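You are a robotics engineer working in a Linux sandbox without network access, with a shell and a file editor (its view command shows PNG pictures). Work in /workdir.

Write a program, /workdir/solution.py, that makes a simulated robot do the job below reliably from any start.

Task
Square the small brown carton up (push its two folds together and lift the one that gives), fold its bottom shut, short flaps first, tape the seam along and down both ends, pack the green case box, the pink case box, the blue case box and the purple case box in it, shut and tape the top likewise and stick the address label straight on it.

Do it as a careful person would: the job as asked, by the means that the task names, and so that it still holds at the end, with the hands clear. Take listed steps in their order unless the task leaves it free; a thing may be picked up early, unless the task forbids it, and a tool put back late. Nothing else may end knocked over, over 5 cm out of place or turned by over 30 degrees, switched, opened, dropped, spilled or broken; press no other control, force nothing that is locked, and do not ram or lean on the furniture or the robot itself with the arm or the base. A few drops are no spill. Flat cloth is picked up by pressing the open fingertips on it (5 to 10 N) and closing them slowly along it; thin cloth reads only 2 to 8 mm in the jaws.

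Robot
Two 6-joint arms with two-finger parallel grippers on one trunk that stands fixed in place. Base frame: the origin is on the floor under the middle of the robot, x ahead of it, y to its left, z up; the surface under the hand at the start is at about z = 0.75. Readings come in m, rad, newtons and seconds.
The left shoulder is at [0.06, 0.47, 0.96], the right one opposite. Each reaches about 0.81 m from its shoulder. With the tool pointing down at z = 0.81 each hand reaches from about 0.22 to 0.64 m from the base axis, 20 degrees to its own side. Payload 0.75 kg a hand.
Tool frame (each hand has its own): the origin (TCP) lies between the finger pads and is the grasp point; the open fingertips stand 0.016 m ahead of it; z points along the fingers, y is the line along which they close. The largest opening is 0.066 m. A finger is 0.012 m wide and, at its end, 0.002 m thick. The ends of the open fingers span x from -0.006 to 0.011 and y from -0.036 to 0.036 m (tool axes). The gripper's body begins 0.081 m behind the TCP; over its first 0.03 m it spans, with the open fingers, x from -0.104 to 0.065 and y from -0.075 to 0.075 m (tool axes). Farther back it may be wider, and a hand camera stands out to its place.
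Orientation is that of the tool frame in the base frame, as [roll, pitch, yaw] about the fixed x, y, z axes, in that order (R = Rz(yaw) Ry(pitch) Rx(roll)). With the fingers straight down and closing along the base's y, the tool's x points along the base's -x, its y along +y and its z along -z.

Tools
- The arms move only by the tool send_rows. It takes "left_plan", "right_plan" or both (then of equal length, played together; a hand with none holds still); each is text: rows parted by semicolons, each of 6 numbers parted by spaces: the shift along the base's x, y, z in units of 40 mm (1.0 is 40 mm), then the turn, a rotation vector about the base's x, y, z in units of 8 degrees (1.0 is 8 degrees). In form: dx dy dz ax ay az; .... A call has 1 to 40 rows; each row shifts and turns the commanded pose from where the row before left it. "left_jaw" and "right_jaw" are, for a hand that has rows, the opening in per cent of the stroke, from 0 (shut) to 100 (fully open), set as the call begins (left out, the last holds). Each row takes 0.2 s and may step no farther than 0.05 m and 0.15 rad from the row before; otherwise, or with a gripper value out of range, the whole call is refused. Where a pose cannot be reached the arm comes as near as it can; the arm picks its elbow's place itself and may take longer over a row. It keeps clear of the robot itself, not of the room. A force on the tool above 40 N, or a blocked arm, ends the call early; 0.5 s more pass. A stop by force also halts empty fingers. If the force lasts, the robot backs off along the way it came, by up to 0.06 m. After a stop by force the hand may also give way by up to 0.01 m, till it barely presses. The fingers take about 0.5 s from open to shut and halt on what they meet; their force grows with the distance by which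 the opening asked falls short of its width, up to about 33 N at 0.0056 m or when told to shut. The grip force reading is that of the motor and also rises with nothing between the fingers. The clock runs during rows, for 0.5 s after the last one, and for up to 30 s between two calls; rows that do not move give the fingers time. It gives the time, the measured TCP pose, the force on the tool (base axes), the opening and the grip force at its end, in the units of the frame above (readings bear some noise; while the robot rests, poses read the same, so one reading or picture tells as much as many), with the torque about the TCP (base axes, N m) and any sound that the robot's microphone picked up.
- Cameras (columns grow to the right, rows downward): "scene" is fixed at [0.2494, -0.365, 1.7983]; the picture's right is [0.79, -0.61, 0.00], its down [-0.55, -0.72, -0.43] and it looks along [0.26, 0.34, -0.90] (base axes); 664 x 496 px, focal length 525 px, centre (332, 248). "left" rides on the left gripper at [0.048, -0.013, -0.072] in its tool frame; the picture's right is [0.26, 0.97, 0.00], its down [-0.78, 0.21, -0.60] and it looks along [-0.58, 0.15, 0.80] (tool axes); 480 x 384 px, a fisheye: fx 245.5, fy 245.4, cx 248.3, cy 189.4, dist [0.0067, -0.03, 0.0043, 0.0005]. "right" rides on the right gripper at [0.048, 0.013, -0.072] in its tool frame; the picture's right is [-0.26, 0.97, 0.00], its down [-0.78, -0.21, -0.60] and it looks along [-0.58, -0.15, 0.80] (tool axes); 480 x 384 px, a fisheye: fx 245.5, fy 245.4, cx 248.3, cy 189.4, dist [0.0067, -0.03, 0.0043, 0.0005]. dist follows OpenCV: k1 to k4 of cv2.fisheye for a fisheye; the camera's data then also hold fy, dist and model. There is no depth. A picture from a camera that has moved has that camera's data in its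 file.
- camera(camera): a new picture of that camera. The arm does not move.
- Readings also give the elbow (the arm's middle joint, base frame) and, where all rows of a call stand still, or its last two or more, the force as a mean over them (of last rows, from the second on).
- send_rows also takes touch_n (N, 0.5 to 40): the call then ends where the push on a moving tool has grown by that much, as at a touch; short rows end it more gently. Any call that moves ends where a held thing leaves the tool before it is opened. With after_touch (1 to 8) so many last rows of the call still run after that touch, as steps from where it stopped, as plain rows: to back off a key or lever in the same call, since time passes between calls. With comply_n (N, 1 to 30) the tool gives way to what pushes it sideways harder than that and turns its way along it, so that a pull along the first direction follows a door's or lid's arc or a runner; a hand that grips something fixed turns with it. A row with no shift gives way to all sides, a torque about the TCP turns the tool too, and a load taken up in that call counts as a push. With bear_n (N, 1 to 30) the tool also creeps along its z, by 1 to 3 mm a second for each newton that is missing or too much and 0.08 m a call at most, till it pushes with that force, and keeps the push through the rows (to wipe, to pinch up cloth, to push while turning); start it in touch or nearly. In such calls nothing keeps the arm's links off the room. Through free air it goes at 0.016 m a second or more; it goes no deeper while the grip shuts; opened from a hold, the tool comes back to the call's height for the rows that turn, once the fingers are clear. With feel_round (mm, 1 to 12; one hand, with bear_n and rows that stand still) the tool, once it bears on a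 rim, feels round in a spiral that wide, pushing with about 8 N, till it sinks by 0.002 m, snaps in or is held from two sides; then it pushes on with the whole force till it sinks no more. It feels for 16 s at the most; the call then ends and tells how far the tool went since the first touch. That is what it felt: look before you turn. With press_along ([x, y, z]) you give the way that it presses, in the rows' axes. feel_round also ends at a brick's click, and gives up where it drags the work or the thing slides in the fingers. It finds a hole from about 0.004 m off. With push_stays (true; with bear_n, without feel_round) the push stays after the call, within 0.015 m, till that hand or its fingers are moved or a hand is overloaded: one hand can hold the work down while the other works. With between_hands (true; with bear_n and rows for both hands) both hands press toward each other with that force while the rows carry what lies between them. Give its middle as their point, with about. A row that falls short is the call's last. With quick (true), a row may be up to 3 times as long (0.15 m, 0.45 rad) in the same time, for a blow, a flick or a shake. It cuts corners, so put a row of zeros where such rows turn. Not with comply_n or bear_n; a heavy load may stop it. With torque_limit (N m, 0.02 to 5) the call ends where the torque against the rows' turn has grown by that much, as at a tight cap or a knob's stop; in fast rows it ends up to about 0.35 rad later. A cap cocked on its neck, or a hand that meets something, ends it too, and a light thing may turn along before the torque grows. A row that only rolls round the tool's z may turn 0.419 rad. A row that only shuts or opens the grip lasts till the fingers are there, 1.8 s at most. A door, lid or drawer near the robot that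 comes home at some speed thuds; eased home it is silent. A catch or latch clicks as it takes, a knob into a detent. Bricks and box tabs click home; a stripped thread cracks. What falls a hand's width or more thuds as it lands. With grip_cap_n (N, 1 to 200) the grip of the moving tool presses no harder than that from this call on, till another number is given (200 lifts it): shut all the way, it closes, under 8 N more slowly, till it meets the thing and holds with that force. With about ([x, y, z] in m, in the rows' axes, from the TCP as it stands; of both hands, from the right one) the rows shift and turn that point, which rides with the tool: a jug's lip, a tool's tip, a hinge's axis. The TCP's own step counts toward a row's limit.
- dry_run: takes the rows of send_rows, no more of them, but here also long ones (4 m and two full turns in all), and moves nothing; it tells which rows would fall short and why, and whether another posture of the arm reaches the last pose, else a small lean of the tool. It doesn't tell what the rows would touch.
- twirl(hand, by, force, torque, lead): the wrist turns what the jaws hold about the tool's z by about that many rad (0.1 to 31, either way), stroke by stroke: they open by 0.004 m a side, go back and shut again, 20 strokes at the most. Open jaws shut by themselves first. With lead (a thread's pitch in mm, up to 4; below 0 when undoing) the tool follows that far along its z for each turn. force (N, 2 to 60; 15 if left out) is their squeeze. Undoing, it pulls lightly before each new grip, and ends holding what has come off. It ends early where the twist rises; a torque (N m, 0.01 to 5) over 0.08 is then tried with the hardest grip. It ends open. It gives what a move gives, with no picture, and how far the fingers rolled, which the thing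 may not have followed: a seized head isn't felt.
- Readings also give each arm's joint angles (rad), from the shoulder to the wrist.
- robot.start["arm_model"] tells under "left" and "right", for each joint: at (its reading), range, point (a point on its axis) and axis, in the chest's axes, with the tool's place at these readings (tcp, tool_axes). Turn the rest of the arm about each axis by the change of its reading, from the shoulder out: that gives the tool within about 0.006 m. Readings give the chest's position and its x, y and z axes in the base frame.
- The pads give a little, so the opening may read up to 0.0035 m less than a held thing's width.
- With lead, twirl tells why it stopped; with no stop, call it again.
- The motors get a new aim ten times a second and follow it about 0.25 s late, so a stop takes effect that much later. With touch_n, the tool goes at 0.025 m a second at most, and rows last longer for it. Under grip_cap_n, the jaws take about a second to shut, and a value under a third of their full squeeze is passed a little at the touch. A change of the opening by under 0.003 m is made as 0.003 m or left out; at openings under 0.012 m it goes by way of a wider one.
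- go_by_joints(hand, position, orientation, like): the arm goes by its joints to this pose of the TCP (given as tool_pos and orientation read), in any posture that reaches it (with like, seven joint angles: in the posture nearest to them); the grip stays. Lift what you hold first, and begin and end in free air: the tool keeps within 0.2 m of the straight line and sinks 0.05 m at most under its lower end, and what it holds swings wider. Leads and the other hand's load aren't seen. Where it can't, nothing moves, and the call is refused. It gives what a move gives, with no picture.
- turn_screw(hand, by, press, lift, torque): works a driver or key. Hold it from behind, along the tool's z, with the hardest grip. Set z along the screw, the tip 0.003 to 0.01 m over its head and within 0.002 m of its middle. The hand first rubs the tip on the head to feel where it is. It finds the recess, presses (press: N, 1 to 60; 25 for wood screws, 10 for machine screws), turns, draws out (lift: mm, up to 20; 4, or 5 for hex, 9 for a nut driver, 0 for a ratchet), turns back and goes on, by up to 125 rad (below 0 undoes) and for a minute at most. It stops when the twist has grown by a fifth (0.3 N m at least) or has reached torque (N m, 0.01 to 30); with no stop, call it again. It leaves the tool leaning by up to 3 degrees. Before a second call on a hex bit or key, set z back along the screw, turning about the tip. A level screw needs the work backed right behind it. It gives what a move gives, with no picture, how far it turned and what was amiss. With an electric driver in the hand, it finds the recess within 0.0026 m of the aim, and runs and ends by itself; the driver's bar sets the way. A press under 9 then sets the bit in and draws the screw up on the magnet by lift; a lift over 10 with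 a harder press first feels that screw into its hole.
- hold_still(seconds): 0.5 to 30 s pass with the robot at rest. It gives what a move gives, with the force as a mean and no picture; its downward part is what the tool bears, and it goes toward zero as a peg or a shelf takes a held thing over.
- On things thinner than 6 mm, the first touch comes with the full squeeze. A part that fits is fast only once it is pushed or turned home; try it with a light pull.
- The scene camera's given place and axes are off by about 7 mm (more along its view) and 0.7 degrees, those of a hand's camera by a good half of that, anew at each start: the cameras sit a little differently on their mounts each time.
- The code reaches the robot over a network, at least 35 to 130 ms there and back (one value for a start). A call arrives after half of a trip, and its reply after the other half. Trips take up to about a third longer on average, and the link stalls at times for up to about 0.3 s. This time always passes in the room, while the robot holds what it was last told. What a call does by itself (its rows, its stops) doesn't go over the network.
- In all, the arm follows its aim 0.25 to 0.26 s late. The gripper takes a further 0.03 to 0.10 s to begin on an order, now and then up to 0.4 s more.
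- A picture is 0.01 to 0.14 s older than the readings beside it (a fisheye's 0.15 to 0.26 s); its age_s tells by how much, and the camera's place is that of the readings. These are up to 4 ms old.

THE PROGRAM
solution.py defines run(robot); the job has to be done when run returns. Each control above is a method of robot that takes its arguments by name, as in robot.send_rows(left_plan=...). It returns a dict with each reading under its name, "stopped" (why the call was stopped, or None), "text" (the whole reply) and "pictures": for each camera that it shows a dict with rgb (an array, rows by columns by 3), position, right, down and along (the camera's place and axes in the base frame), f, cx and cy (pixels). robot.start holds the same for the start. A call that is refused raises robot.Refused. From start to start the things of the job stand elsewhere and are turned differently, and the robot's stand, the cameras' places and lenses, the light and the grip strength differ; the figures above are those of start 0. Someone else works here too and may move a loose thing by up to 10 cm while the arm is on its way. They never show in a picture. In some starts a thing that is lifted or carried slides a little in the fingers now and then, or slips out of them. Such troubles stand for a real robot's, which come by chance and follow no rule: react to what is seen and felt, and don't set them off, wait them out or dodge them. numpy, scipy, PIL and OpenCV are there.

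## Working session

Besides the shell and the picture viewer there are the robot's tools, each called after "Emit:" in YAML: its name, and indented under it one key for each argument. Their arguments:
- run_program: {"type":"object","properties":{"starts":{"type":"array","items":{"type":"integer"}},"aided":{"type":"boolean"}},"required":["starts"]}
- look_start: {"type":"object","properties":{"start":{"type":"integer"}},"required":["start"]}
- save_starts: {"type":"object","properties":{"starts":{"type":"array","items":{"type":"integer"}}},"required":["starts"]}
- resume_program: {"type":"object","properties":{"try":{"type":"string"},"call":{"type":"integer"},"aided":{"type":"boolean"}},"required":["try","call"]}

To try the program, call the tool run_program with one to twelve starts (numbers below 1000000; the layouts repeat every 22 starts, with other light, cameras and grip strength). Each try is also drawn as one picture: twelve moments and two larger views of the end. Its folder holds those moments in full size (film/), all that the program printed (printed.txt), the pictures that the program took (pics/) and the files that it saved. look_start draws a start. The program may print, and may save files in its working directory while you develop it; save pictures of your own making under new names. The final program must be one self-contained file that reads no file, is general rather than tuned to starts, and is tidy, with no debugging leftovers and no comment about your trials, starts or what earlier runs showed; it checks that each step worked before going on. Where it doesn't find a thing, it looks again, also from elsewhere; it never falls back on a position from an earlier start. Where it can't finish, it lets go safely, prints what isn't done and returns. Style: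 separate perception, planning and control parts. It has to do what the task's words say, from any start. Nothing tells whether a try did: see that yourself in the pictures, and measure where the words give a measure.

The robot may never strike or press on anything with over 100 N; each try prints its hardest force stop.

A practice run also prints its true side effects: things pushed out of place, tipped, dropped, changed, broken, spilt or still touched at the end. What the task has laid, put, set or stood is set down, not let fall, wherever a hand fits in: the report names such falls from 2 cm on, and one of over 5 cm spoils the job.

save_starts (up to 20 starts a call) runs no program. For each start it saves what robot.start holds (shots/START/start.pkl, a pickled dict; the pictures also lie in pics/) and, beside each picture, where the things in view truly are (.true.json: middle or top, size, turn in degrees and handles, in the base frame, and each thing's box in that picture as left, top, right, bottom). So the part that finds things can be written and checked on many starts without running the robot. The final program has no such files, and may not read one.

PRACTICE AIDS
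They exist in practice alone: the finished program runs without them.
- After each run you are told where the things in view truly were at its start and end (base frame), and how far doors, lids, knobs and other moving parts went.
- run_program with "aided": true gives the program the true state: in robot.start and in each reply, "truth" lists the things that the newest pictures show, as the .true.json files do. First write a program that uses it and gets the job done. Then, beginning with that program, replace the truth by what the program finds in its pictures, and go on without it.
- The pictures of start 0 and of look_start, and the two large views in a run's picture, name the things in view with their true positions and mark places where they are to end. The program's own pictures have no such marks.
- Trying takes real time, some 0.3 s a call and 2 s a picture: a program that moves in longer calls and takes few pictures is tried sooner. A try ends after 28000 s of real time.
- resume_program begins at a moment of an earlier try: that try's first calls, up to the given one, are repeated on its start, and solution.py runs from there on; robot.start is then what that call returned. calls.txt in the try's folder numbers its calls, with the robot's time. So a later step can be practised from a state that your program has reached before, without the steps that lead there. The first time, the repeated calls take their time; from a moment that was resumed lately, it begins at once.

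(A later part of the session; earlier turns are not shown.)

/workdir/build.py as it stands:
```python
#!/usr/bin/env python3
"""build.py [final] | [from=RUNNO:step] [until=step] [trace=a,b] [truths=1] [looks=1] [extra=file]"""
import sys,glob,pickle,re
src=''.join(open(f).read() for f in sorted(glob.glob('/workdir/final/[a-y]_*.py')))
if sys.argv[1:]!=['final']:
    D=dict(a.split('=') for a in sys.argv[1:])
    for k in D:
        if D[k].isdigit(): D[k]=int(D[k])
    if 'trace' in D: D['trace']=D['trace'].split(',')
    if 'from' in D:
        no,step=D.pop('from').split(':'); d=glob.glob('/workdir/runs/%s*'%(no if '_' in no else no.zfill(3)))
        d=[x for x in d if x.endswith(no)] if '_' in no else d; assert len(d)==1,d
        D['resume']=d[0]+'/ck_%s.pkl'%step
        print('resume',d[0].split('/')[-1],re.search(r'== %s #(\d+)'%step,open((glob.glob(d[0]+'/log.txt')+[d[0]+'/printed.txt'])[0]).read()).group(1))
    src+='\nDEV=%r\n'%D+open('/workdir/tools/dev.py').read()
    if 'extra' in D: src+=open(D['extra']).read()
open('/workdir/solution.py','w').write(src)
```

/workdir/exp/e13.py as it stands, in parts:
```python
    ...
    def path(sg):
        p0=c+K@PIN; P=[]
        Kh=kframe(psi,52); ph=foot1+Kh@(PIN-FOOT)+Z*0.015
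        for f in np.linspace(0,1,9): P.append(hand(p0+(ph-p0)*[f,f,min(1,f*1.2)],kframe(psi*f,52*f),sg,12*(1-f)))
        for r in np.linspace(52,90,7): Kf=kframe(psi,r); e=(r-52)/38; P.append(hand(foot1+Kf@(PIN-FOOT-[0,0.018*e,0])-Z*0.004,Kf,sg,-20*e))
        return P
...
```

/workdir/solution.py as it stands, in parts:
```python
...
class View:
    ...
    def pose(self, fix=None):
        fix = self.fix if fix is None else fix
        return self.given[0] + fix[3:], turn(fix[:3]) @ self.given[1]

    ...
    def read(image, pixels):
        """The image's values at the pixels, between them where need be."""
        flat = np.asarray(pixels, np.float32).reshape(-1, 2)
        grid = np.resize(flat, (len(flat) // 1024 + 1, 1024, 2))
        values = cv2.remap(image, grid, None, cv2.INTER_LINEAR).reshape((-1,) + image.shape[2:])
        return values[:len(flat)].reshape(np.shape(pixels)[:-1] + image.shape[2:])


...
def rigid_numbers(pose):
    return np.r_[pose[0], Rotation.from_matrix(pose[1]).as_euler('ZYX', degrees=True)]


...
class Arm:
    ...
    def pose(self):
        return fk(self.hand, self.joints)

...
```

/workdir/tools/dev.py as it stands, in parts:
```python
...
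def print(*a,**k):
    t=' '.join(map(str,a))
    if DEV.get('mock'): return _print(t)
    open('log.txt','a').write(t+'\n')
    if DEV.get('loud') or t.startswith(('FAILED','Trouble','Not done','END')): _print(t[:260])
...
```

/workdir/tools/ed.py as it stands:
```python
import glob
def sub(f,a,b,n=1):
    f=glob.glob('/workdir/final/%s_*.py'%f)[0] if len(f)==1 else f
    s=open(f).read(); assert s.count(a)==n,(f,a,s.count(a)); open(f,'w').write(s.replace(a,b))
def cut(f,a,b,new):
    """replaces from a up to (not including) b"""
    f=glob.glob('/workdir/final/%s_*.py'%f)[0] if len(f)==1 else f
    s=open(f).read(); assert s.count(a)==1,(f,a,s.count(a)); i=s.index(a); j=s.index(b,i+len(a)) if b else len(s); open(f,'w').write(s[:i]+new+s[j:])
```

```bash
cd /workdir && grep -n -i -E "print\(|debug|trial|layout|TODO|open\(|pickle|truth|\bstart [0-9]|earlier run|DEV" solution.py; echo ---; grep -n "#" solution.py | grep -v "# ====" | cut -c1-150
```

```text
905:        trial, best, numbers = copy.deepcopy(self), 0.0, None
907:            trial.expect(name, guess, doubt)
908:            fit = trial._fit(view, [name], (10, 6, 4, 3), {name: trial._slid(view, name)})[0]
919:            trial, lying = copy.deepcopy(self), bool(state.roll)
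920:            trial.expect('carton', state.numbers,
923:                fit, link, before = trial._fit(view, ['carton'], start={'carton': trial._slid(view, 'carton')})
924:                trial._take(fit, link, before)
925:                merits[k] += fit.merit - (mislit(view, Carton(trial['carton'])) if view.camera == 'scene' else 0)
926:            fitted.append(Carton(trial['carton']))
1633:        trial = copy.deepcopy(self.world)
1634:        trial.expect('carton', trial['carton'], carton_doubt(place=0.006, yaw=2))
1635:        seen = trial.learn(self.body.view('scene'))['carton']
1636:        if seen is False or norm(trial['carton'][:2] - self.carton.middle[:2]) > 0.009:
2902:            print(f'Trouble at "{name}": {trouble}')
2928:        print('Not done: ' + ', '.join(self.undone()) if self.undone() else 'The job is done.')
---
23:# Geometry
104:# ---- The arms: six joints each, the last three meeting in the wrist ---------------------
166:# Perception: pictures, and edge models fitted to them
169:# Hues as (log red/green, log blue/green) under white light.
533:# ---- The things of the job; the numbers of each begin with x, y, height and yaw ----------
657:# The tape gun's frame has its origin in the roller; the handle lies along -x, and the tape runs under -y.
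764:# ---- What is known -----------------------------------------------------------------------
766:# A wall stands to the right, no nearer than this, and at least so far beyond the tape gun.
958:# Planning: hand poses, and ways that keep clear of the room
963:# How far the wrist may be from the shoulder: at work, and where a run of poses begins.
1167:# Control: soft joints with sag and friction, and the cameras
1439:# Looking about
1443:# Views over the table: x and y of the spot looked at, then the camera's distance, bearing, elevation and roll.
1582:# The steps: moving the boxes
1787:                # From afar a box on its broad side and one on its narrow side can look alike; the jaws tell.
1978:# The steps: squaring the carton up, standing it on end, sliding it and turning it over
1985:# While the carton is squared up: angles of its end walls, and how far each hand leans at them.
2051:        # Tilted so, the left wrist neither comes straight nor has to reach too far.
2246:# The steps: folding the flaps
2373:# The steps: taping
2634:# The steps: the address label
2800:# The job
2804:# How far the short flaps are bent in; at the top the boxes are under them.
2806:# The force that keeps the carton from sliding while its far flap is shut; packed, its own weight helps.
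```

```bash
cd /workdir && cat tools/fin.py; python3 - <<'E'
import ast,re,collections
src=open('/workdir/solution.py').read()
t=ast.parse(src)
names=collections.Counter(re.findall(r'[A-Za-z_][A-Za-z_0-9]*',src))
for n in ast.walk(t):
    if isinstance(n,(ast.FunctionDef,ast.ClassDef)) and names[n.name]<2 and not n.name.startswith('__'): print('unused',n.name)
for n in t.body:
    if isinstance(n,ast.Assign):
        for x in ast.walk(n.targets[0]):
            if isinstance(x,ast.Name) and names[x.id]<2: print('unused const',x.id)
    if isinstance(n,(ast.Import,ast.ImportFrom)):
        for a in n.names:
            if names[a.name.split('.')[-1]]<2: print('unused import',a.name)
E
```

```text
"""fin.py RUN [starts]: verification sheet for runs without a log: both walls after bottom and top tape, packed carton, end"""
import sys,glob,re,cv2,numpy as np
exec(open('/workdir/tools/F.py').read())
rows=[]
for d in sorted(glob.glob('/workdir/runs/%s_start*'%sys.argv[1]),key=lambda d:int(d.split('start')[-1])):
    if len(sys.argv)>2 and d.split('start')[-1] not in sys.argv[2:]: continue
    js=sorted(glob.glob(d+'/pics/*.json'),key=lambda f:int(os.path.basename(f).split('_')[0])); J=[json.load(open(f)) for f in js]; ims=[]; at={}
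    word=''.join('S' if 'scene' in os.path.basename(f) else 'L' if 'left' in os.path.basename(f) else 'G' if j['position'][1]<-.3 and i>25 and j['along'][1]<.35 else 'R' for i,(f,j) in enumerate(zip(js,J)))
    found={}
    for m in re.finditer('GS{2,}(L+)(R+)',word):
        found.setdefault(int(J[m.end(1)-1]['position'][2]<1.05),[]).append(m)
    print(d.split('start')[-1],'inspections',{k:len(v) for k,v in found.items()})
    for top in (0,1):
        for g in (1,2):
            k=found[top][-1].end(g)-1 if top in found else None
            if k: at[top]=k
            ims.append(cv2.rotate(cv2.imread(js[k][:-5]+'.png'),cv2.ROTATE_180)[144:384,60:420] if k else np.zeros((240,360,3),np.uint8))
    # the packed carton: the scene picture, between the two tapings, in which the four colours show most inside it
    best=(0,None); c=Carton([*FOLDING_STATION[:2],0,FOLDING_STATION[2],0,0]+[0]*4+[90]*4)
    for i in range(at.get(0,0),at.get(1,len(js))):
        if 'scene' in os.path.basename(js[i]):
            p=loadpic(js[i][:-5]+'.png'); v=View(p,(np.array(p['position']),np.column_stack([p['right'],p['down'],p['along']])))
            px=v.project(np.array([c.at(a,b,-.01) for a in np.arange(-.12,.12,.004) for b in np.arange(-.085,.085,.004)]))
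            s=sum(np.sqrt(v.read(v.like(k),px).sum()) for k in COLOURS)
            if s>best[0]: best=(s,i)
    last=max(i for i,f in enumerate(js) if 'scene' in os.path.basename(f))
    for i,y in ((best[1],-.11),(last,-.16)):
        if i is None: ims.append(np.zeros((240,240,3),np.uint8)); continue
        p=loadpic(js[i][:-5]+'.png'); P=(np.array([.42,y,.83])-p['position'])@np.column_stack([p['right'],p['down'],p['along']]); c=P[:2]/P[2]*p['f']+[p['cx'],p['cy']]; s=int(.36*p['f']/P[2])
        ims.append(cv2.resize(cv2.getRectSubPix(cv2.imread(js[i][:-5]+'.png'),(s,s),tuple(c)),(240,240),interpolation=cv2.INTER_CUBIC))
    r=cv2.resize(np.hstack(ims),None,fx=.75,fy=.75,interpolation=cv2.INTER_AREA); cv2.putText(r,d.split('start')[-1],(4,16),0,.6,(0,0,255),2); rows.append(r)
cv2.imwrite('/workdir/view/a.png',np.vstack(rows))
unused rigid_numbers
unused import numpy
```

```bash
cd /workdir && grep -n -B3 -A8 "rigid_numbers" final/*.py; grep -rn "rigid_numbers" tools/*.py | head
```

```text
final/c_things.py-100-    return np.array(numbers[:3]), rz(numbers[3]) @ ry(numbers[4]) @ rx(numbers[5])
final/c_things.py-101-
final/c_things.py-102-
final/c_things.py:103:def rigid_numbers(pose):
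final/c_things.py-104-    return np.r_[pose[0], Rotation.from_matrix(pose[1]).as_euler('ZYX', degrees=True)]
final/c_things.py-105-
final/c_things.py-106-
final/c_things.py-107-def rigid(shape):
final/c_things.py-108-    return lambda numbers: shape.placed(*rigid_pose(numbers))
final/c_things.py-109-
final/c_things.py-110-
final/c_things.py-111-def box_size(width):
```

```bash
cd /workdir && python3 - <<'E'
import sys
sys.path.insert(0,'tools')
from ed import *
sub('c',"""def rigid_numbers(pose):
    return np.r_[pose[0], Rotation.from_matrix(pose[1]).as_euler('ZYX', degrees=True)]


""","")
E
./build.py final; sed -n 420,1165p solution.py
```

```text
        ends = 6 + np.cumsum([len(free) for _, _, free in models.values()])
        self.slots = {name: np.arange(end - len(models[name][2]), end) for name, end in zip(models, ends)}
        self.covariance, self.agreed, self.shown = covariance, dict.fromkeys(models, 0), dict.fromkeys(models, 0)
        self.merit = 0
        for reach in reaches:
            self._improve(reach)

    def numbers(self, name, state=None):
        _, numbers, free = self.models[name]
        numbers = np.array(numbers, float)
        numbers[free] = (self.state if state is None else state)[self.slots[name]]
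        return numbers

    def match(self, name):
        """The share of the thing's outline, as far as no arm hides it, that lies on an edge in the picture."""
        return self.agreed[name] / max(1, self.shown[name])

    def _improve(self, reach):
        view, fix = self.view, self.state[:6]
        shapes = {name: build(self.numbers(name)) for name, (build, _, _) in self.models.items()}
        whole = Shape.joined(list(shapes.values()))
        edges = Edges(view, whole, fix)
        if not len(edges.panel):
            return
        points = edges.points(whole)
        pixels = view.project(points, fix)
        off, clear, hidden = edges.search(pixels, reach)
        slope, nudges, own, first = np.zeros((len(off), len(self.state))), np.diag(self.nudge), {}, 0
        for j in range(6):
            slope[:, j] = ((view.project(points, fix + nudges[j, :6]) - pixels) * edges.across).sum(1)
        for name, shape in shapes.items():
            mine = own[name] = (edges.panel >= first) & (edges.panel < first + len(shape.panels))
            for j in self.slots[name] if mine.any() else ():
                moved = edges.points(self.models[name][0](self.numbers(name, self.state + nudges[j])), first, mine)
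                slope[mine, j] = ((view.project(moved, fix) - pixels[mine]) * edges.across[mine]).sum(1)
            first += len(shape.panels)
        slope /= self.nudge
        step, left = np.zeros(len(self.state)), off
        for width in np.array([0.6, 0.4, 0.28, 0.2, 0.2]) * max(reach, 4):
            weight = clear * np.where(edges.outline, 1, 0.35) / (1 + (left / width) ** 2) ** 2 / max(1.5, width) ** 2
            self.covariance = np.linalg.inv(slope.T @ (slope * weight[:, None]) + self.prior)
            step = self.covariance @ (slope.T @ (weight * off) + self.prior @ (self.mean - self.state))
            left = off - slope @ step
        self.state += step
        good = (np.abs(left) < 1.6) & (clear > 0.3)
        for name, mine in own.items():
            self.agreed[name] = int((good & mine & edges.outline).sum())
            self.shown[name] = int(((good | ~hidden) & mine & edges.outline).sum())
        self.merit = good.sum() - (~good & ~hidden) @ np.where(edges.outline, 5, 3)


def patches(view, stuff, height, radius, count, core=None):
    """The places on a level over the work table where that stuff makes a patch, maybe round a core of another."""
    cell = 0.005
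    grid = np.stack(np.broadcast_arrays(*np.ix_(np.arange(0.1, 0.9, cell), np.arange(-0.9, 0.7, cell)), height), -1)
    pixels = view.project(grid)
    usable = view.shows(pixels) & (grid[..., 0] > 0.25)

    def spread(what, share):
        return cv2.GaussianBlur(view.read(view.like(what), pixels) * usable, (0, 0), share * radius / cell)

    score = spread(stuff, 0.55) - spread(stuff, 1.3)
    score *= (spread(core, 0.2) if core else 1) * (np.abs(grid[..., 0] - 0.53) < 0.25)
    found = []
    while len(found) < count and score.max() > 0.02:
        found.append(grid.reshape(-1, 3)[score.argmax()])
        score[np.linalg.norm(grid - found[-1], axis=2) < radius] = 0
    return found


def table_rim(view):
    """The pixels of the wooden rim along the table's front, which has the card's hue."""
    xs, ys, tried = np.arange(0.15, 0.40, 0.002), np.arange(-0.7, 0.5, 0.01), []
    for slope in np.arange(-0.04, 0.041, 0.005):
        pixels = view.project(np.stack(np.broadcast_arrays(xs[:, None] + slope * ys, ys, TABLE), -1))
        usable = view.shows(pixels) * (1 - view.read(view.like('dark'), pixels))
        share = (view.read(view.like('card'), pixels) * usable).sum(1) / np.maximum(usable.sum(1), 25)
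        rise = share[4:] - share[:-4]
        outer = rise[:-25].argmax()
        inner = outer + 5 + rise[outer + 5:outer + 25].argmin()
        tried.append((rise[outer] - rise[inner], slope, xs[outer + 2], xs[inner + 2]))
    _, slope, outer, inner = max(tried)
    x, y, _ = view.on_level(np.indices(view.light.shape)[::-1].transpose(1, 2, 0), TABLE).transpose(2, 0, 1)
    return cv2.dilate(((x - slope * y > outer) & (x - slope * y < inner)).astype(np.float32), np.ones((3, 3)))


def slide_to_fit(view, shape, middle, shift, swing):
    """The level shift and the turn about `middle` that lay the shape's outline best on the picture."""
    edges, stuff = Edges(view, shape, view.fix, 0.014), shape.stuff[0]
    before, after = edges.sides
    way = ((before == stuff) & (after == '')) * 1.0 - ((after == stuff) & (before == ''))
    if np.count_nonzero(way) < 6:
        return np.zeros(3)
    points = edges.points(shape)[way != 0]
    distance = norm(middle - view.pose()[0])
    step = min(0.008, max(0.03 * distance, shift / 12))
    blur = 0.6 * step * view.focal[0] / distance
    image = cv2.GaussianBlur(view.like(stuff), (0, 0), blur)
    pixels, far = view.project(points), np.linalg.norm(points - view.pose()[0], axis=1, keepdims=True)
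    out = (view.rays(pixels + 1.2 * blur * (edges.across * way[:, None])[way != 0]) - view.rays(pixels)) * far
    line = np.arange(-round(shift / step), round(shift / step) + 1) * step
    shifts = np.array([(a, b, 0) for a in line for b in line if math.hypot(a, b) <= shift + step / 2])
    turns = round(math.radians(swing) * np.linalg.norm((points - middle)[:, :2], axis=1).max() / step / 1.4)
    best, result = -1.0, np.zeros(3)
    for angle in np.arange(-turns, turns + 1) * swing / max(turns, 1):
        turned = [middle + (points - middle + s * out) @ rz(angle).T for s in (-1, 1)]
        inner, outer = [view.read(image, view.project(outline + shifts[:, None])) for outline in turned]
        score = (inner - outer).mean(1) - 0.15 * np.linalg.norm(shifts, axis=1)
        if score.max() > best:
            best, result = score.max(), np.array([*shifts[score.argmax()][:2], angle])
    return result


# ---- The things of the job; the numbers of each begin with x, y, height and yaw ----------

CARD = 0.0035
HALF_LENGTH, HALF_WIDTH = 0.120, 0.085
LONG_RIM, SHORT_RIM = 0.0505, 0.047
FLAP = 0.085
TOP, END = LONG_RIM + CARD, HALF_LENGTH + CARD
LEFT, NEAR, RIGHT, FAR = range(4)
CARTON_NUMBERS = {'place': [0, 1], 'lift': 2, 'yaw': 3, 'roll': 4, 'shear': 5, 'upper': [6, 7, 8, 9],
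                  'short': [6, 8], 'long': [7, 9], 'lower': [10, 11, 12, 13]}
FLAT_CARTON = [0, 0, 0, 0, -90, -88] + [0] * 8
FOLDS = ((0, 0, 0), (40, 0, 0), (78, 0, 0), (87, 20, 0), (87, 45, 0), (87, 54, 25), (88, 54, 54), (90, 90, 90))
BOX = np.array([0.100, 0.054, 0.038])
COLOURS = ('green', 'pink', 'blue', 'purple')
LABEL = np.array([0.114, 0.076])
LABEL_ON_FEEDER = np.array([-0.026, 0.0, 0.0752])
PINCH_DEPTH = 0.013


class Carton:
    """The carton, from x, y, lift, yaw, roll, shear and the angles of its four upper and four lower flaps.

    At roll 0 it stands on an end, its long way along the yawed y axis. At roll -90 it lies on a long wall with
    the 'upper' flaps toward the robot. Shear is 0 when it is square and -88 when it is flat. A flap is at 0 in
    line with its wall and at 90 when shut. The lowest point is `lift` above the table."""

    def __init__(self, numbers):
        self.numbers = np.array(numbers, float)
        x, y, lift, self.yaw, self.roll, self.shear = self.numbers[:6]
        self.upper, self.lower = self.numbers[6:10], self.numbers[10:]
        self.along, self.near, self.up = (rz(self.yaw) @ ry(self.roll) @ np.column_stack([Y, -X, Z])).T
        side, end = self.along, self.near * cos(self.shear) - self.along * sin(self.shear)
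        end_out = self.along * cos(self.shear) + self.near * sin(self.shear)
        walls = np.array([side * HALF_LENGTH, end * HALF_WIDTH, -side * HALF_LENGTH, -end * HALF_WIDTH])
        out, halves = np.array([end_out, self.near, -end_out, -self.near]), np.roll(walls, -1, 0)
        rims = np.array([[SHORT_RIM], [LONG_RIM]] * 2) * self.up
        panels = [np.stack([walls - halves - rims + out * CARD / 2, 2 * halves, 2 * rims], 1)]
        halves = halves * (1 - 0.003 / np.linalg.norm(halves, axis=1, keepdims=True))
        for way, angles in ((1, self.upper), (-1, self.lower)):
            c, s = np.cos(np.radians(angles))[:, None], np.sin(np.radians(angles))[:, None]
            corner = walls - halves + way * rims + (out * c + way * self.up * s) * CARD / 2
            panels.append(np.stack([corner, 2 * halves, FLAP * (way * self.up * c - out * s)], 1))
        shape = Shape(np.concatenate(panels), ['card'] * 12, [CARD] * 12)
        heights = shape.panels[:, :, 2]
        lowest = (heights[:, 0] + np.minimum(heights[:, 1:], 0).sum(1) - np.abs(shape.normals[:, 2]) * CARD / 2).min()
        self.middle = np.array([x, y, TABLE + lift - lowest])
        self.shape = shape.placed(self.middle, np.eye(3))
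        self.hinges, self.out = self.middle + walls + rims, out

    @property
    def is_flat(self):
        return self.shear < -80

    def at(self, along, near, up):
        return self.middle + self.along * along + self.near * near + self.up * up

    def on_flap(self, flap, angle, radius, gap=0.0):
        """The point over the middle of an upper flap's outer face, were it at that angle, and the face's normal."""
        normal = self.out[flap] * cos(angle) + self.up * sin(angle)
        outward = self.up * cos(angle) - self.out[flap] * sin(angle)
        return self.hinges[flap] + radius * outward + (CARD + gap) * normal, normal

    def but(self, **changes):
        """The same carton with some of its numbers changed."""
        numbers = self.numbers.copy()
        for name, value in changes.items():
            numbers[CARTON_NUMBERS[name]] = value
        return Carton(numbers)

    def turned_over(self):
        return self.but(roll=0, shear=-self.shear, upper=self.lower[[0, 3, 2, 1]], lower=self.upper[[0, 3, 2, 1]])

    def after_mishap(self):
        """This state, and the others in which a step that went wrong may have left it."""
        states = [self]
        if self.numbers[6:].max() < 20:
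            states += [self.but(roll=-90, shear=shear) for shear in (-88, -70, -50, -25, 0)]
            states.append(self.but(roll=0, shear=0))
        for shut in (self, self.turned_over()):
            if shut.upper.min() > 85 and shut.lower.max() < 20:
                states += [shut.but(roll=roll) for roll in (0, -90, 90)] + [shut.turned_over()]
        if not self.roll:
            states += [self.but(upper=(short, near, short, far)) for short, near, far in FOLDS]
        return states


def carton_doubt(**doubts):
    doubt = np.zeros(14)
    for name, value in doubts.items():
        doubt[CARTON_NUMBERS[name]] = value
    return doubt


def carton_shape(numbers):
    return Carton(numbers).shape


def rigid_pose(numbers):
    """The pose of a rigid thing, from x, y, z, yaw, pitch and roll."""
    return np.array(numbers[:3]), rz(numbers[3]) @ ry(numbers[4]) @ rx(numbers[5])


def rigid(shape):
    return lambda numbers: shape.placed(*rigid_pose(numbers))


def box_size(width):
    """A box's frame has x along its length; its seventh number is its width, which tells what side it lies on."""
    return np.array([BOX[0], width, BOX[1] + BOX[2] - width])


def box_shape(colour, numbers):
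    return Shape.block((0, 0, 0), box_size(numbers[6]), colour).placed(*rigid_pose(numbers))


def resting_box(x, y, yaw, width, pitch=0):
    """The numbers of a box on the table; at pitch 90 it stands on end."""
    return np.array([x, y, TABLE + box_size(width)[0 if pitch else 2] / 2, yaw, pitch, 0, width])


# The tape gun's frame has its origin in the roller; the handle lies along -x, and the tape runs under -y.
GUN_ROLL = np.array([-0.105, 0.0595, 0.0])
GUN_HANDLE = np.array([-0.230, 0.034, 0.0])
GUN_HEIGHT = TABLE + 0.029
GUN = Shape.joined([Shape.drum(GUN_ROLL, 0.054, 0.048, 'tape', 18), Shape.drum(GUN_ROLL, 0.038, 0.050, 'red'),
                    Shape.block(GUN_HANDLE, (0.127, 0.019, 0.029), 'red'),
                    Shape.drum((0, 0, 0), 0.0115, 0.052, 'dark', 8)])
LABEL_SHAPE = Shape([([*-LABEL / 2, 0], LABEL[0] * X, LABEL[1] * Y)], ['white'], [0])
FEEDER = Shape.joined([Shape.block((0.0045, 0, 0.0368), (0.107, 0.118, 0.0736), 'slate'),
                       LABEL_SHAPE.placed(LABEL_ON_FEEDER, np.eye(3))])
BUILD = {'carton': carton_shape, 'gun': rigid(GUN), 'feeder': rigid(FEEDER),
         **{colour: functools.partial(box_shape, colour) for colour in COLOURS}}


def hanging_label():
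    """The label as it droops from the fingers that pinch its end."""
    strips = [ry(slope) @ X * LABEL[0] / 6 for slope in (16, 24, 30, 36, 40, 43)]
    first = np.array([*-LABEL / 2, 0]) + (X - unit(strips[0])) * PINCH_DEPTH
    panels = [(first + sum(strips[:k]), strip, LABEL[1] * Y) for k, strip in enumerate(strips)]
    return Shape(panels, ['white'] * 6, [0] * 6)


def fit_held(view, shape, pose, pivot, doubt, backdrop=None):
    """The pose of a held thing as a hand's camera shows it, or None. It may have shifted and turned about the
    pivot as far as `doubt` tells (both in its own frame); most of all it may have swung about its y.
    A backdrop is a shape whose place is known, against which the view is set right."""
    def moved(numbers):
        axes = turn(np.radians(numbers[3:]))
        return pose[0] + pose[1] @ (pivot + numbers[:3] - axes @ pivot), pose[1] @ axes

    models = {'held': (lambda numbers: shape.placed(*moved(numbers)), np.zeros(6), np.arange(6))}
    if backdrop is not None:
        models['backdrop'] = (lambda _: backdrop, [], np.arange(0))
    covariance = np.diag(np.r_[PICTURE_DOUBT[view.camera] * (0.33 if backdrop is None else 1.5), doubt] ** 2)
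    reaches = (26, 18, 12, 8, 5, 4) if backdrop is None else (12, 8, 5, 3, 3)
    fits = [Fit(view, models, np.zeros(12), covariance, reaches, np.r_[np.zeros(9), Y * swing * doubt[4]])
            for swing in (0, -1, 1)]
    best = max(fits, key=lambda fit: fit.match('held') * fit.agreed['held'])
    return moved(best.numbers('held')) if best.agreed['held'] >= 12 and best.match('held') > 0.2 else None


def filled(view, shape):
    """The share of a red or yellowish shape's picture, as far as no finger hides it, that has such a hue."""
    pixels = np.indices(view.light.shape)[::-1, ::8, ::8].reshape(2, -1).T
    pixels = pixels[view.shows(pixels) & (view.read(view.like('dark'), pixels) < 0.5)]
    pixels = pixels[shape.cast(view.pose()[0], view.rays(pixels))[1] >= 0]
    return view.read(view.like('warm'), pixels).mean()
< truncated lines 281-453 >
...""The thing's numbers, with its place and yaw searched for as widely as they are in doubt."""
        numbers, doubt, shape = self[name], self.doubt(name), self.shape(name)
        middle = np.r_[numbers[:2], shape.panels[:, 0, 2].mean()]
        if doubt[:2].max() > min(0.007, 0.025 * norm(middle - view.pose()[0])):
            numbers[[0, 1, 3]] += slide_to_fit(view, shape, middle, 2.5 * doubt[:2].max(), min(90, 2.5 * doubt[3]))
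        return numbers

    def learn(self, view):
        """Takes in a view. Gives for each thing True (seen), False (not where it should be) or None (hidden)."""
        verdict, names = {}, list(self.things)
        if view.camera in HANDS:
            self.covariance[self.slots[view.camera][:6], self.slots[view.camera][:6]] += JOINT_DRIFT ** 2
        start = {name: self._slid(view, name) for name in names}
        while names:
            fit, link, before = self._fit(view, names, start=start)
            doubtful = [name for name in names if fit.match(name) < 0.5 and fit.shown[name]]
            if not doubtful:
                verdict.update({name: fit.agreed[name] >= 14 or None for name in names})
                self._take(fit, link, before)
                view.fix = fit.state[:6].copy()
                break
            if max(fit.agreed[name] * (name not in doubtful) for name in names) < 40:
                doubtful = [min(doubtful, key=fit.match)]
            verdict.update({name: False if fit.shown[name] >= 20 else None for name in doubtful})
            names = [name for name in names if name not in doubtful]
        return verdict

    def best_guess(self, view, name, guesses, doubt):
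        """Fits each guess at a thing's numbers to the view; gives the best numbers, or None if none will do."""
        trial, best, numbers = copy.deepcopy(self), 0.0, None
        for guess in guesses:
            trial.expect(name, guess, doubt)
            fit = trial._fit(view, [name], (10, 6, 4, 3), {name: trial._slid(view, name)})[0]
            score = fit.match(name) ** 3 * fit.agreed[name]
            if score > best and fit.match(name) > 0.65 and fit.agreed[name] >= 20:
                best, numbers = score, fit.numbers(name)
        return numbers

    def recognise(self, views, states, spread):
        """Fits each state of the carton to the views, letting its place be off by about `spread`. Gives the best
        one's index, and all of them as they were fitted. The first state is taken to be the likeliest."""
        merits, fitted = np.r_[HEAD_START, np.zeros(len(states) - 1)], []
        for k, state in enumerate(states):
            trial, lying = copy.deepcopy(self), bool(state.roll)
            trial.expect('carton', state.numbers,
                         carton_doubt(place=spread, yaw=400 * spread, shear=3 + 5 * lying, upper=8 * (not lying)))
            for view in views:
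                fit, link, before = trial._fit(view, ['carton'], start={'carton': trial._slid(view, 'carton')})
                trial._take(fit, link, before)
                merits[k] += fit.merit - (mislit(view, Carton(trial['carton'])) if view.camera == 'scene' else 0)
            fitted.append(Carton(trial['carton']))
        return merits.argmax(), fitted

    def find(self, view, name):
        """Looks all over a view for a thing that lies on the table. Tells whether it was found."""
        if name == 'carton':
            last = Carton(self[name] if name in self else FLAT_CARTON)
            doubt = np.maximum(carton_doubt(place=0.04, yaw=14), self.doubt(name) if name in self else 0)
            guesses = [last.but(place=at[:2], yaw=last.yaw + swing).numbers for swing in (0, -50, 50)
                       for at in patches(view, 'card', last.middle[2], 0.20, 1)]
        elif name == 'gun':
            doubt = [0.007, 0.007, 0, 10, 0, 0]
            guesses = [[*(at - rz(yaw) @ GUN_ROLL)[:2], GUN_HEIGHT, yaw, 0, 0] for yaw in range(0, 360, 20)
                       for at in patches(view, 'tape', TABLE + 0.05, 0.08, 1, 'red')]
        elif name == 'feeder':
            doubt = [0.018, 0.018, 0, 10, 0, 0]
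            guesses = [[*at[:2], TABLE, yaw, 0, 0] for at in patches(view, 'slate', TABLE + 0.07, 0.10, 5, 'white')
                       for yaw in (-20, 20)]
        else:
            doubt = [0.016, 0.016, 0, 40, 0, 0]
            guesses = [resting_box(*at[:2], 0, BOX[1]) for at in patches(view, name, TABLE + 0.035, 0.06, 3, 'white')]
            if name in self.fallen:
                doubt[2] = 0.005
                guesses += [resting_box(*at[:2], *side) for side in ((0, BOX[1], 0), (0, BOX[2], 0), (180, BOX[1], 90))
                            for at in patches(view, name, resting_box(0, 0, *side)[2], 0.06, 2)]
        numbers = self.best_guess(view, name, guesses, doubt)
        if numbers is not None:
            self.expect(name, numbers, doubt)
        return numbers is not None


# ======================================================================================
# Planning: hand poses, and ways that keep clear of the room
# ======================================================================================

TIP = 0.016
WIDE = 0.066
# How far the wrist may be from the shoulder: at work, and where a run of poses begins.
REACH, FREE_REACH = 0.588, 0.596
FURNITURE = Shape.joined([Shape.block((-0.13, 0, 0.73), (0.60, 1.6, 0.20)),
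                          Shape.block((-0.35, 0, 1.3), (0.2, 0.2, 1.0)),
                          Shape.block((0.90, -0.2, 0.88), (0.24, 1.0, 0.27))])
GUN_BALLS = np.array([[*GUN_ROLL + rz(a) @ X * 0.03, 0.033] for a in range(0, 360, 60)]
                     + [[x, 0.034, 0, 0.018] for x in np.arange(-0.28, -0.16, 0.025)]
                     + [[x, y, z, 0.014] for x, y in ((0, 0), (-0.012, 0.02), (-0.04, 0.015)) for z in (-0.015, 0.015)])


class NoRoom(Trouble):
    """No way was found for a move."""


def box_balls(width):
    off = (box_size(width)[1:] - BOX[2]) * [0.7, 0.5]
    return np.array([[x, *side * off, 0.022] for x in (-0.033, 0, 0.033) for side in (-1, 1)])


def hand_balls(hand, opening):
    """The hand as balls (x, y, z, radius) in the tool's frame."""
    balls = [(x, y, -0.085, 0.016) for x in (-0.01, 0.01) for y in np.linspace(-0.06, 0.06, 7)]
    balls += [(0, 0, z, 0.036) for z in (-0.125, -0.16, -0.20)]
    balls += [(0.047, -0.013 * SIDE[hand], -0.083, 0.019), (-0.05, 0, -0.118, 0.02)]
    balls += [(-0.085, y, -0.122, 0.026) for y in (-0.008, 0.008)]
    for back in (0.002, 0.011, 0.022, 0.035, 0.050, 0.068):
        radius = 0.001 + 0.19 * back
        balls += [(x * (0.006 + 0.285 * back - radius), y * (opening / 2 + radius), TIP - back, radius)
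                  for x in (-1, 1) for y in (-1, 1)]
    return np.array(balls)


def hand_gap(hand, pose, shape, opening, behind=0.01):
    """How near the hand, from so far behind its grasp point on, comes to a shape."""
    balls = hand_balls(hand, opening)
    balls = placed_balls(balls[balls[:, 2] < -behind], pose)
    return (shape.distance(balls[:, :3]) - balls[:, 3]).min()


def placed_balls(balls, pose):
    return np.column_stack([pose[0] + balls[:, :3] @ pose[1].T, balls[:, 3]])


def arm_balls(hand, q, balls):
    """The hand's balls at these joint angles, and seven more along the forearm and the upper arm."""
    pose, points, _ = chain(hand, q)
    base, elbow, wrist = points[1:4]
    links = [[*elbow + (wrist - elbow) * share, 0.032] for share in (0.82, 0.62, 0.42, 0.2)]
    links += [[*base + (elbow - base) * share, 0.05] for share in (1.0, 0.7, 0.4)]
    return np.vstack([placed_balls(balls, pose), links])


def gaps(balls, others):
    """How far each ball is from the nearest of the others."""
    return (cdist(balls[:, :3], others[:, :3]) - others[:, 3]).min(1) - balls[:, 3]


class Room:
    """What an arm, with these balls for its hand and load, has to keep clear of. `wall` is the least y that is free.
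    `top` is the direction in the tool's frame of the load's upper side, which may not be turned down."""

    def __init__(self, hand, balls, shapes, wall, other_arm=None, top=None):
        self.hand, self.balls, self.wall, self.other_arm, self.top = hand, balls, wall, other_arm, top
        self.shape = Shape.joined([FURNITURE, *shapes])

    def clearance(self, q):
        if self.top is not None and fk(self.hand, q)[1][2] @ self.top < -0.2:
            return -1.0
        balls = arm_balls(self.hand, q, self.balls)
        least = (self.shape.distance(balls[:, :3]) - balls[:, 3]).min()
        outer = balls[:len(self.balls)][np.hypot(self.balls[:, 0], self.balls[:, 1]) > 0.045]
        least = min(least, gaps(outer, balls[-7:]).min() + 0.015,
                    (balls[:, 1:3] - balls[:, 3:] - [self.wall, TABLE]).min())
        if self.other_arm is not None:
            least = min(least, gaps(balls, self.other_arm).min() - 0.008)
        return least


def clear_options(hand, make, options, shapes, opening, least=0.004, behind=0.01):
    """Those options at whose poses the hand keeps clear of the shapes, one for each pose; tight ones cost more."""
    kept = []
    for cost, *arguments in options:
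        gap = min(hand_gap(hand, pose[:2], shape, opening, behind) for pose, shape in zip(make(*arguments), shapes))
        if gap >= least:
            kept.append((cost + max(0, 1 - (gap - least) / 0.01), *arguments))
    return kept


def with_tip(tip, axes, across=0.0):
    """The pose that has its fingertip there; `across` picks a point off the middle, along the tool's y."""
    return np.array(tip) - axes @ [0, across, TIP], axes


def tip_of(pose):
    return pose[0] + pose[1][:, 2] * TIP


def pointing(way, pitch, roll=0):
    """Axes of a hand that points along a level direction, pitched down; unrolled, its jaws close level."""
    return frame(way * cos(pitch) - Z * sin(pitch), np.cross(Z, way)) @ rz(roll)


def between(a, b, share):
    return a[0] + (b[0] - a[0]) * share, turn(rotvec(b[1] @ a[1].T) * share) @ a[1]


def nearest(hand, pose, q):
    """The joint angles for a pose that lie nearest to q, or None."""
    return min(ik(hand, pose[:2]), key=lambda found: np.abs(found - q).sum(), default=None)


def strain(hand, q):
    """From 0 up: how near joint angles come to their limits, to a straight wrist and to full reach."""
    to_limit = min((q - JOINT_MIN).min(), (JOINT_MAX - q).min())
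    return (max(0, 1 - to_limit / 0.3) ** 2 + max(0, 1 - abs(q[4]) / 0.4) ** 2
            + max(0, (stretch(hand, fk(hand, q)) - 0.54) / 0.06) ** 2)


def postures(hand, poses):
    """Every run of joint angles that follows the poses without a jump."""
    dense = [poses[0][:2]]
    for a, b in zip(poses, poses[1:]):
        count = math.ceil(max(norm(b[0] - a[0]) / 0.04, norm(rotvec(b[1] @ a[1].T)) / 0.25, 1e-3))
        dense += [between(a, b, (k + 1) / count) for k in range(count)]
    if stretch(hand, dense[0]) > FREE_REACH or any(stretch(hand, pose) > REACH for pose in dense[1:]):
        return
    for first in ik(hand, dense[0]):
        run = [first]
        for pose in dense[1:]:
            q = nearest(hand, pose, run[-1])
            if q is None or np.abs(q - run[-1]).max() > 0.9:
                break
            run.append(q)
        else:
            yield run


def choose(room, make, options, now, least=0.004, roomy=0.02, laziness=0.06):
    """Each option is a cost and the arguments from which `make` makes poses. Gives the arguments of the
    best one that the arm can follow in the clear, the joint angles with which it begins, and its whole cost."""
    hand = room.hand
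    runs = [(cost + 2 * max(strain(hand, q) for q in run) + laziness * np.abs(run[0] - now).sum(), run, arguments)
            for cost, *arguments in options for run in postures(hand, make(*arguments))]
    best, result = np.inf, None
    for cost, run, arguments in sorted(runs, key=lambda r: r[0]):
        if cost >= best:
            break
        clearance = min(room.clearance(q) for q in run)
        cost += 2 * max(0, 1 - (clearance - least) / roomy) ** 2
        if clearance >= least and cost < best:
            best, result = cost, (arguments, run[0], cost)
    if result is None:
        raise NoRoom(f'the {hand} hand has no room for the next move')
    return result


def free_way(room, start, goal, margin=0.025):
    """Joint angles to pass on the way from start to goal. Near either end less than the margin will do."""
    hand, rng = room.hand, np.random.default_rng(0)
    ends = [(fk(hand, q), min(margin, room.clearance(q))) for q in (start, goal)]

    def clear(a, b):
        count = math.ceil(max((np.abs(b - a) * [6, 6, 5, 2, 2, 1.5]).max() / 0.2, 1))
        for q in np.linspace(a, b, count + 1)[rng.permutation(count + 1)]:
            at = fk(hand, q)[0]
            if room.clearance(q) < min([margin] + [c + 0.2 * norm(at - pose[0]) for pose, c in ends]) - 0.002:
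                return False
        return True

    stops = [start, goal]
    for (pose, _), q in zip(ends, (start, goal)):
        for back, up in ((0, 0.025), (0, 0.07), (0.06, 0), (0.05, 0.14), (0.12, 0.04)):
            stops.append(nearest(hand, shifted(pose, Z * up - pose[1][:, 2] * back), q))
    stops = stops[:2] + [q for q in stops[2:] if q is not None and stretch(hand, fk(hand, q)) < REACH]
    for extra in (0, 25, 60):
        for _ in range(extra):
            q = start + (goal - start) * rng.random() + rng.normal(size=6) * [0.35, 0.35, 0.35, 0.3, 0.4, 0.3]
            q = np.clip(q - [0, 0.25, 0.1, 0, 0, 0], JOINT_MIN + 0.1, JOINT_MAX - 0.1)
            if room.clearance(q) > margin and stretch(hand, fk(hand, q)) < 0.58:
                stops.append(q)
        length = cdist(stops, stops, 'minkowski', w=[4, 4, 3, 1, 1, 0.4])
        queue, done = [(length[0, 1], 0.0, (0,))], set()
        while queue:
            _, gone, way = heapq.heappop(queue)
            if way[-1] in done or (len(way) > 1 and not clear(stops[way[-2]], stops[way[-1]])):
                continue
            if way[-1] == 1:
                return [stops[i] for i in way[1:]]
            done.add(way[-1])
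            for i in set(range(len(stops))) - done:
                further = gone + length[way[-1], i] + 0.1
                heapq.heappush(queue, (further + length[i, 1], further, way + (i,)))
    raise NoRoom(f'the {hand} arm finds no free way')


def looking(hand, target, distance, bearing, elevation, roll=0):
    """The pose from which the hand's camera sees the target clear of the fingers, from that bearing."""
    sight = unit([-0.33, 0.09 * SIDE[hand], 0.94])
    towards = pointing(-rz(bearing) @ X, elevation, roll)
    axes = towards @ frame(sight, Y).T
    return target - towards[:, 2] * distance - axes @ [0.048, -0.013 * SIDE[hand], -0.072], axes


# ======================================================================================
# Control: soft joints with sag and friction, and the cameras
# ======================================================================================
```

```bash
cd /workdir && python3 -c "import ast;ast.parse(open('solution.py').read())" && cp solution.py /tmp/final_152.py && md5sum solution.py
```

```text
f4b0daaeb9516c6d038c528e9d00e43e  solution.py
```

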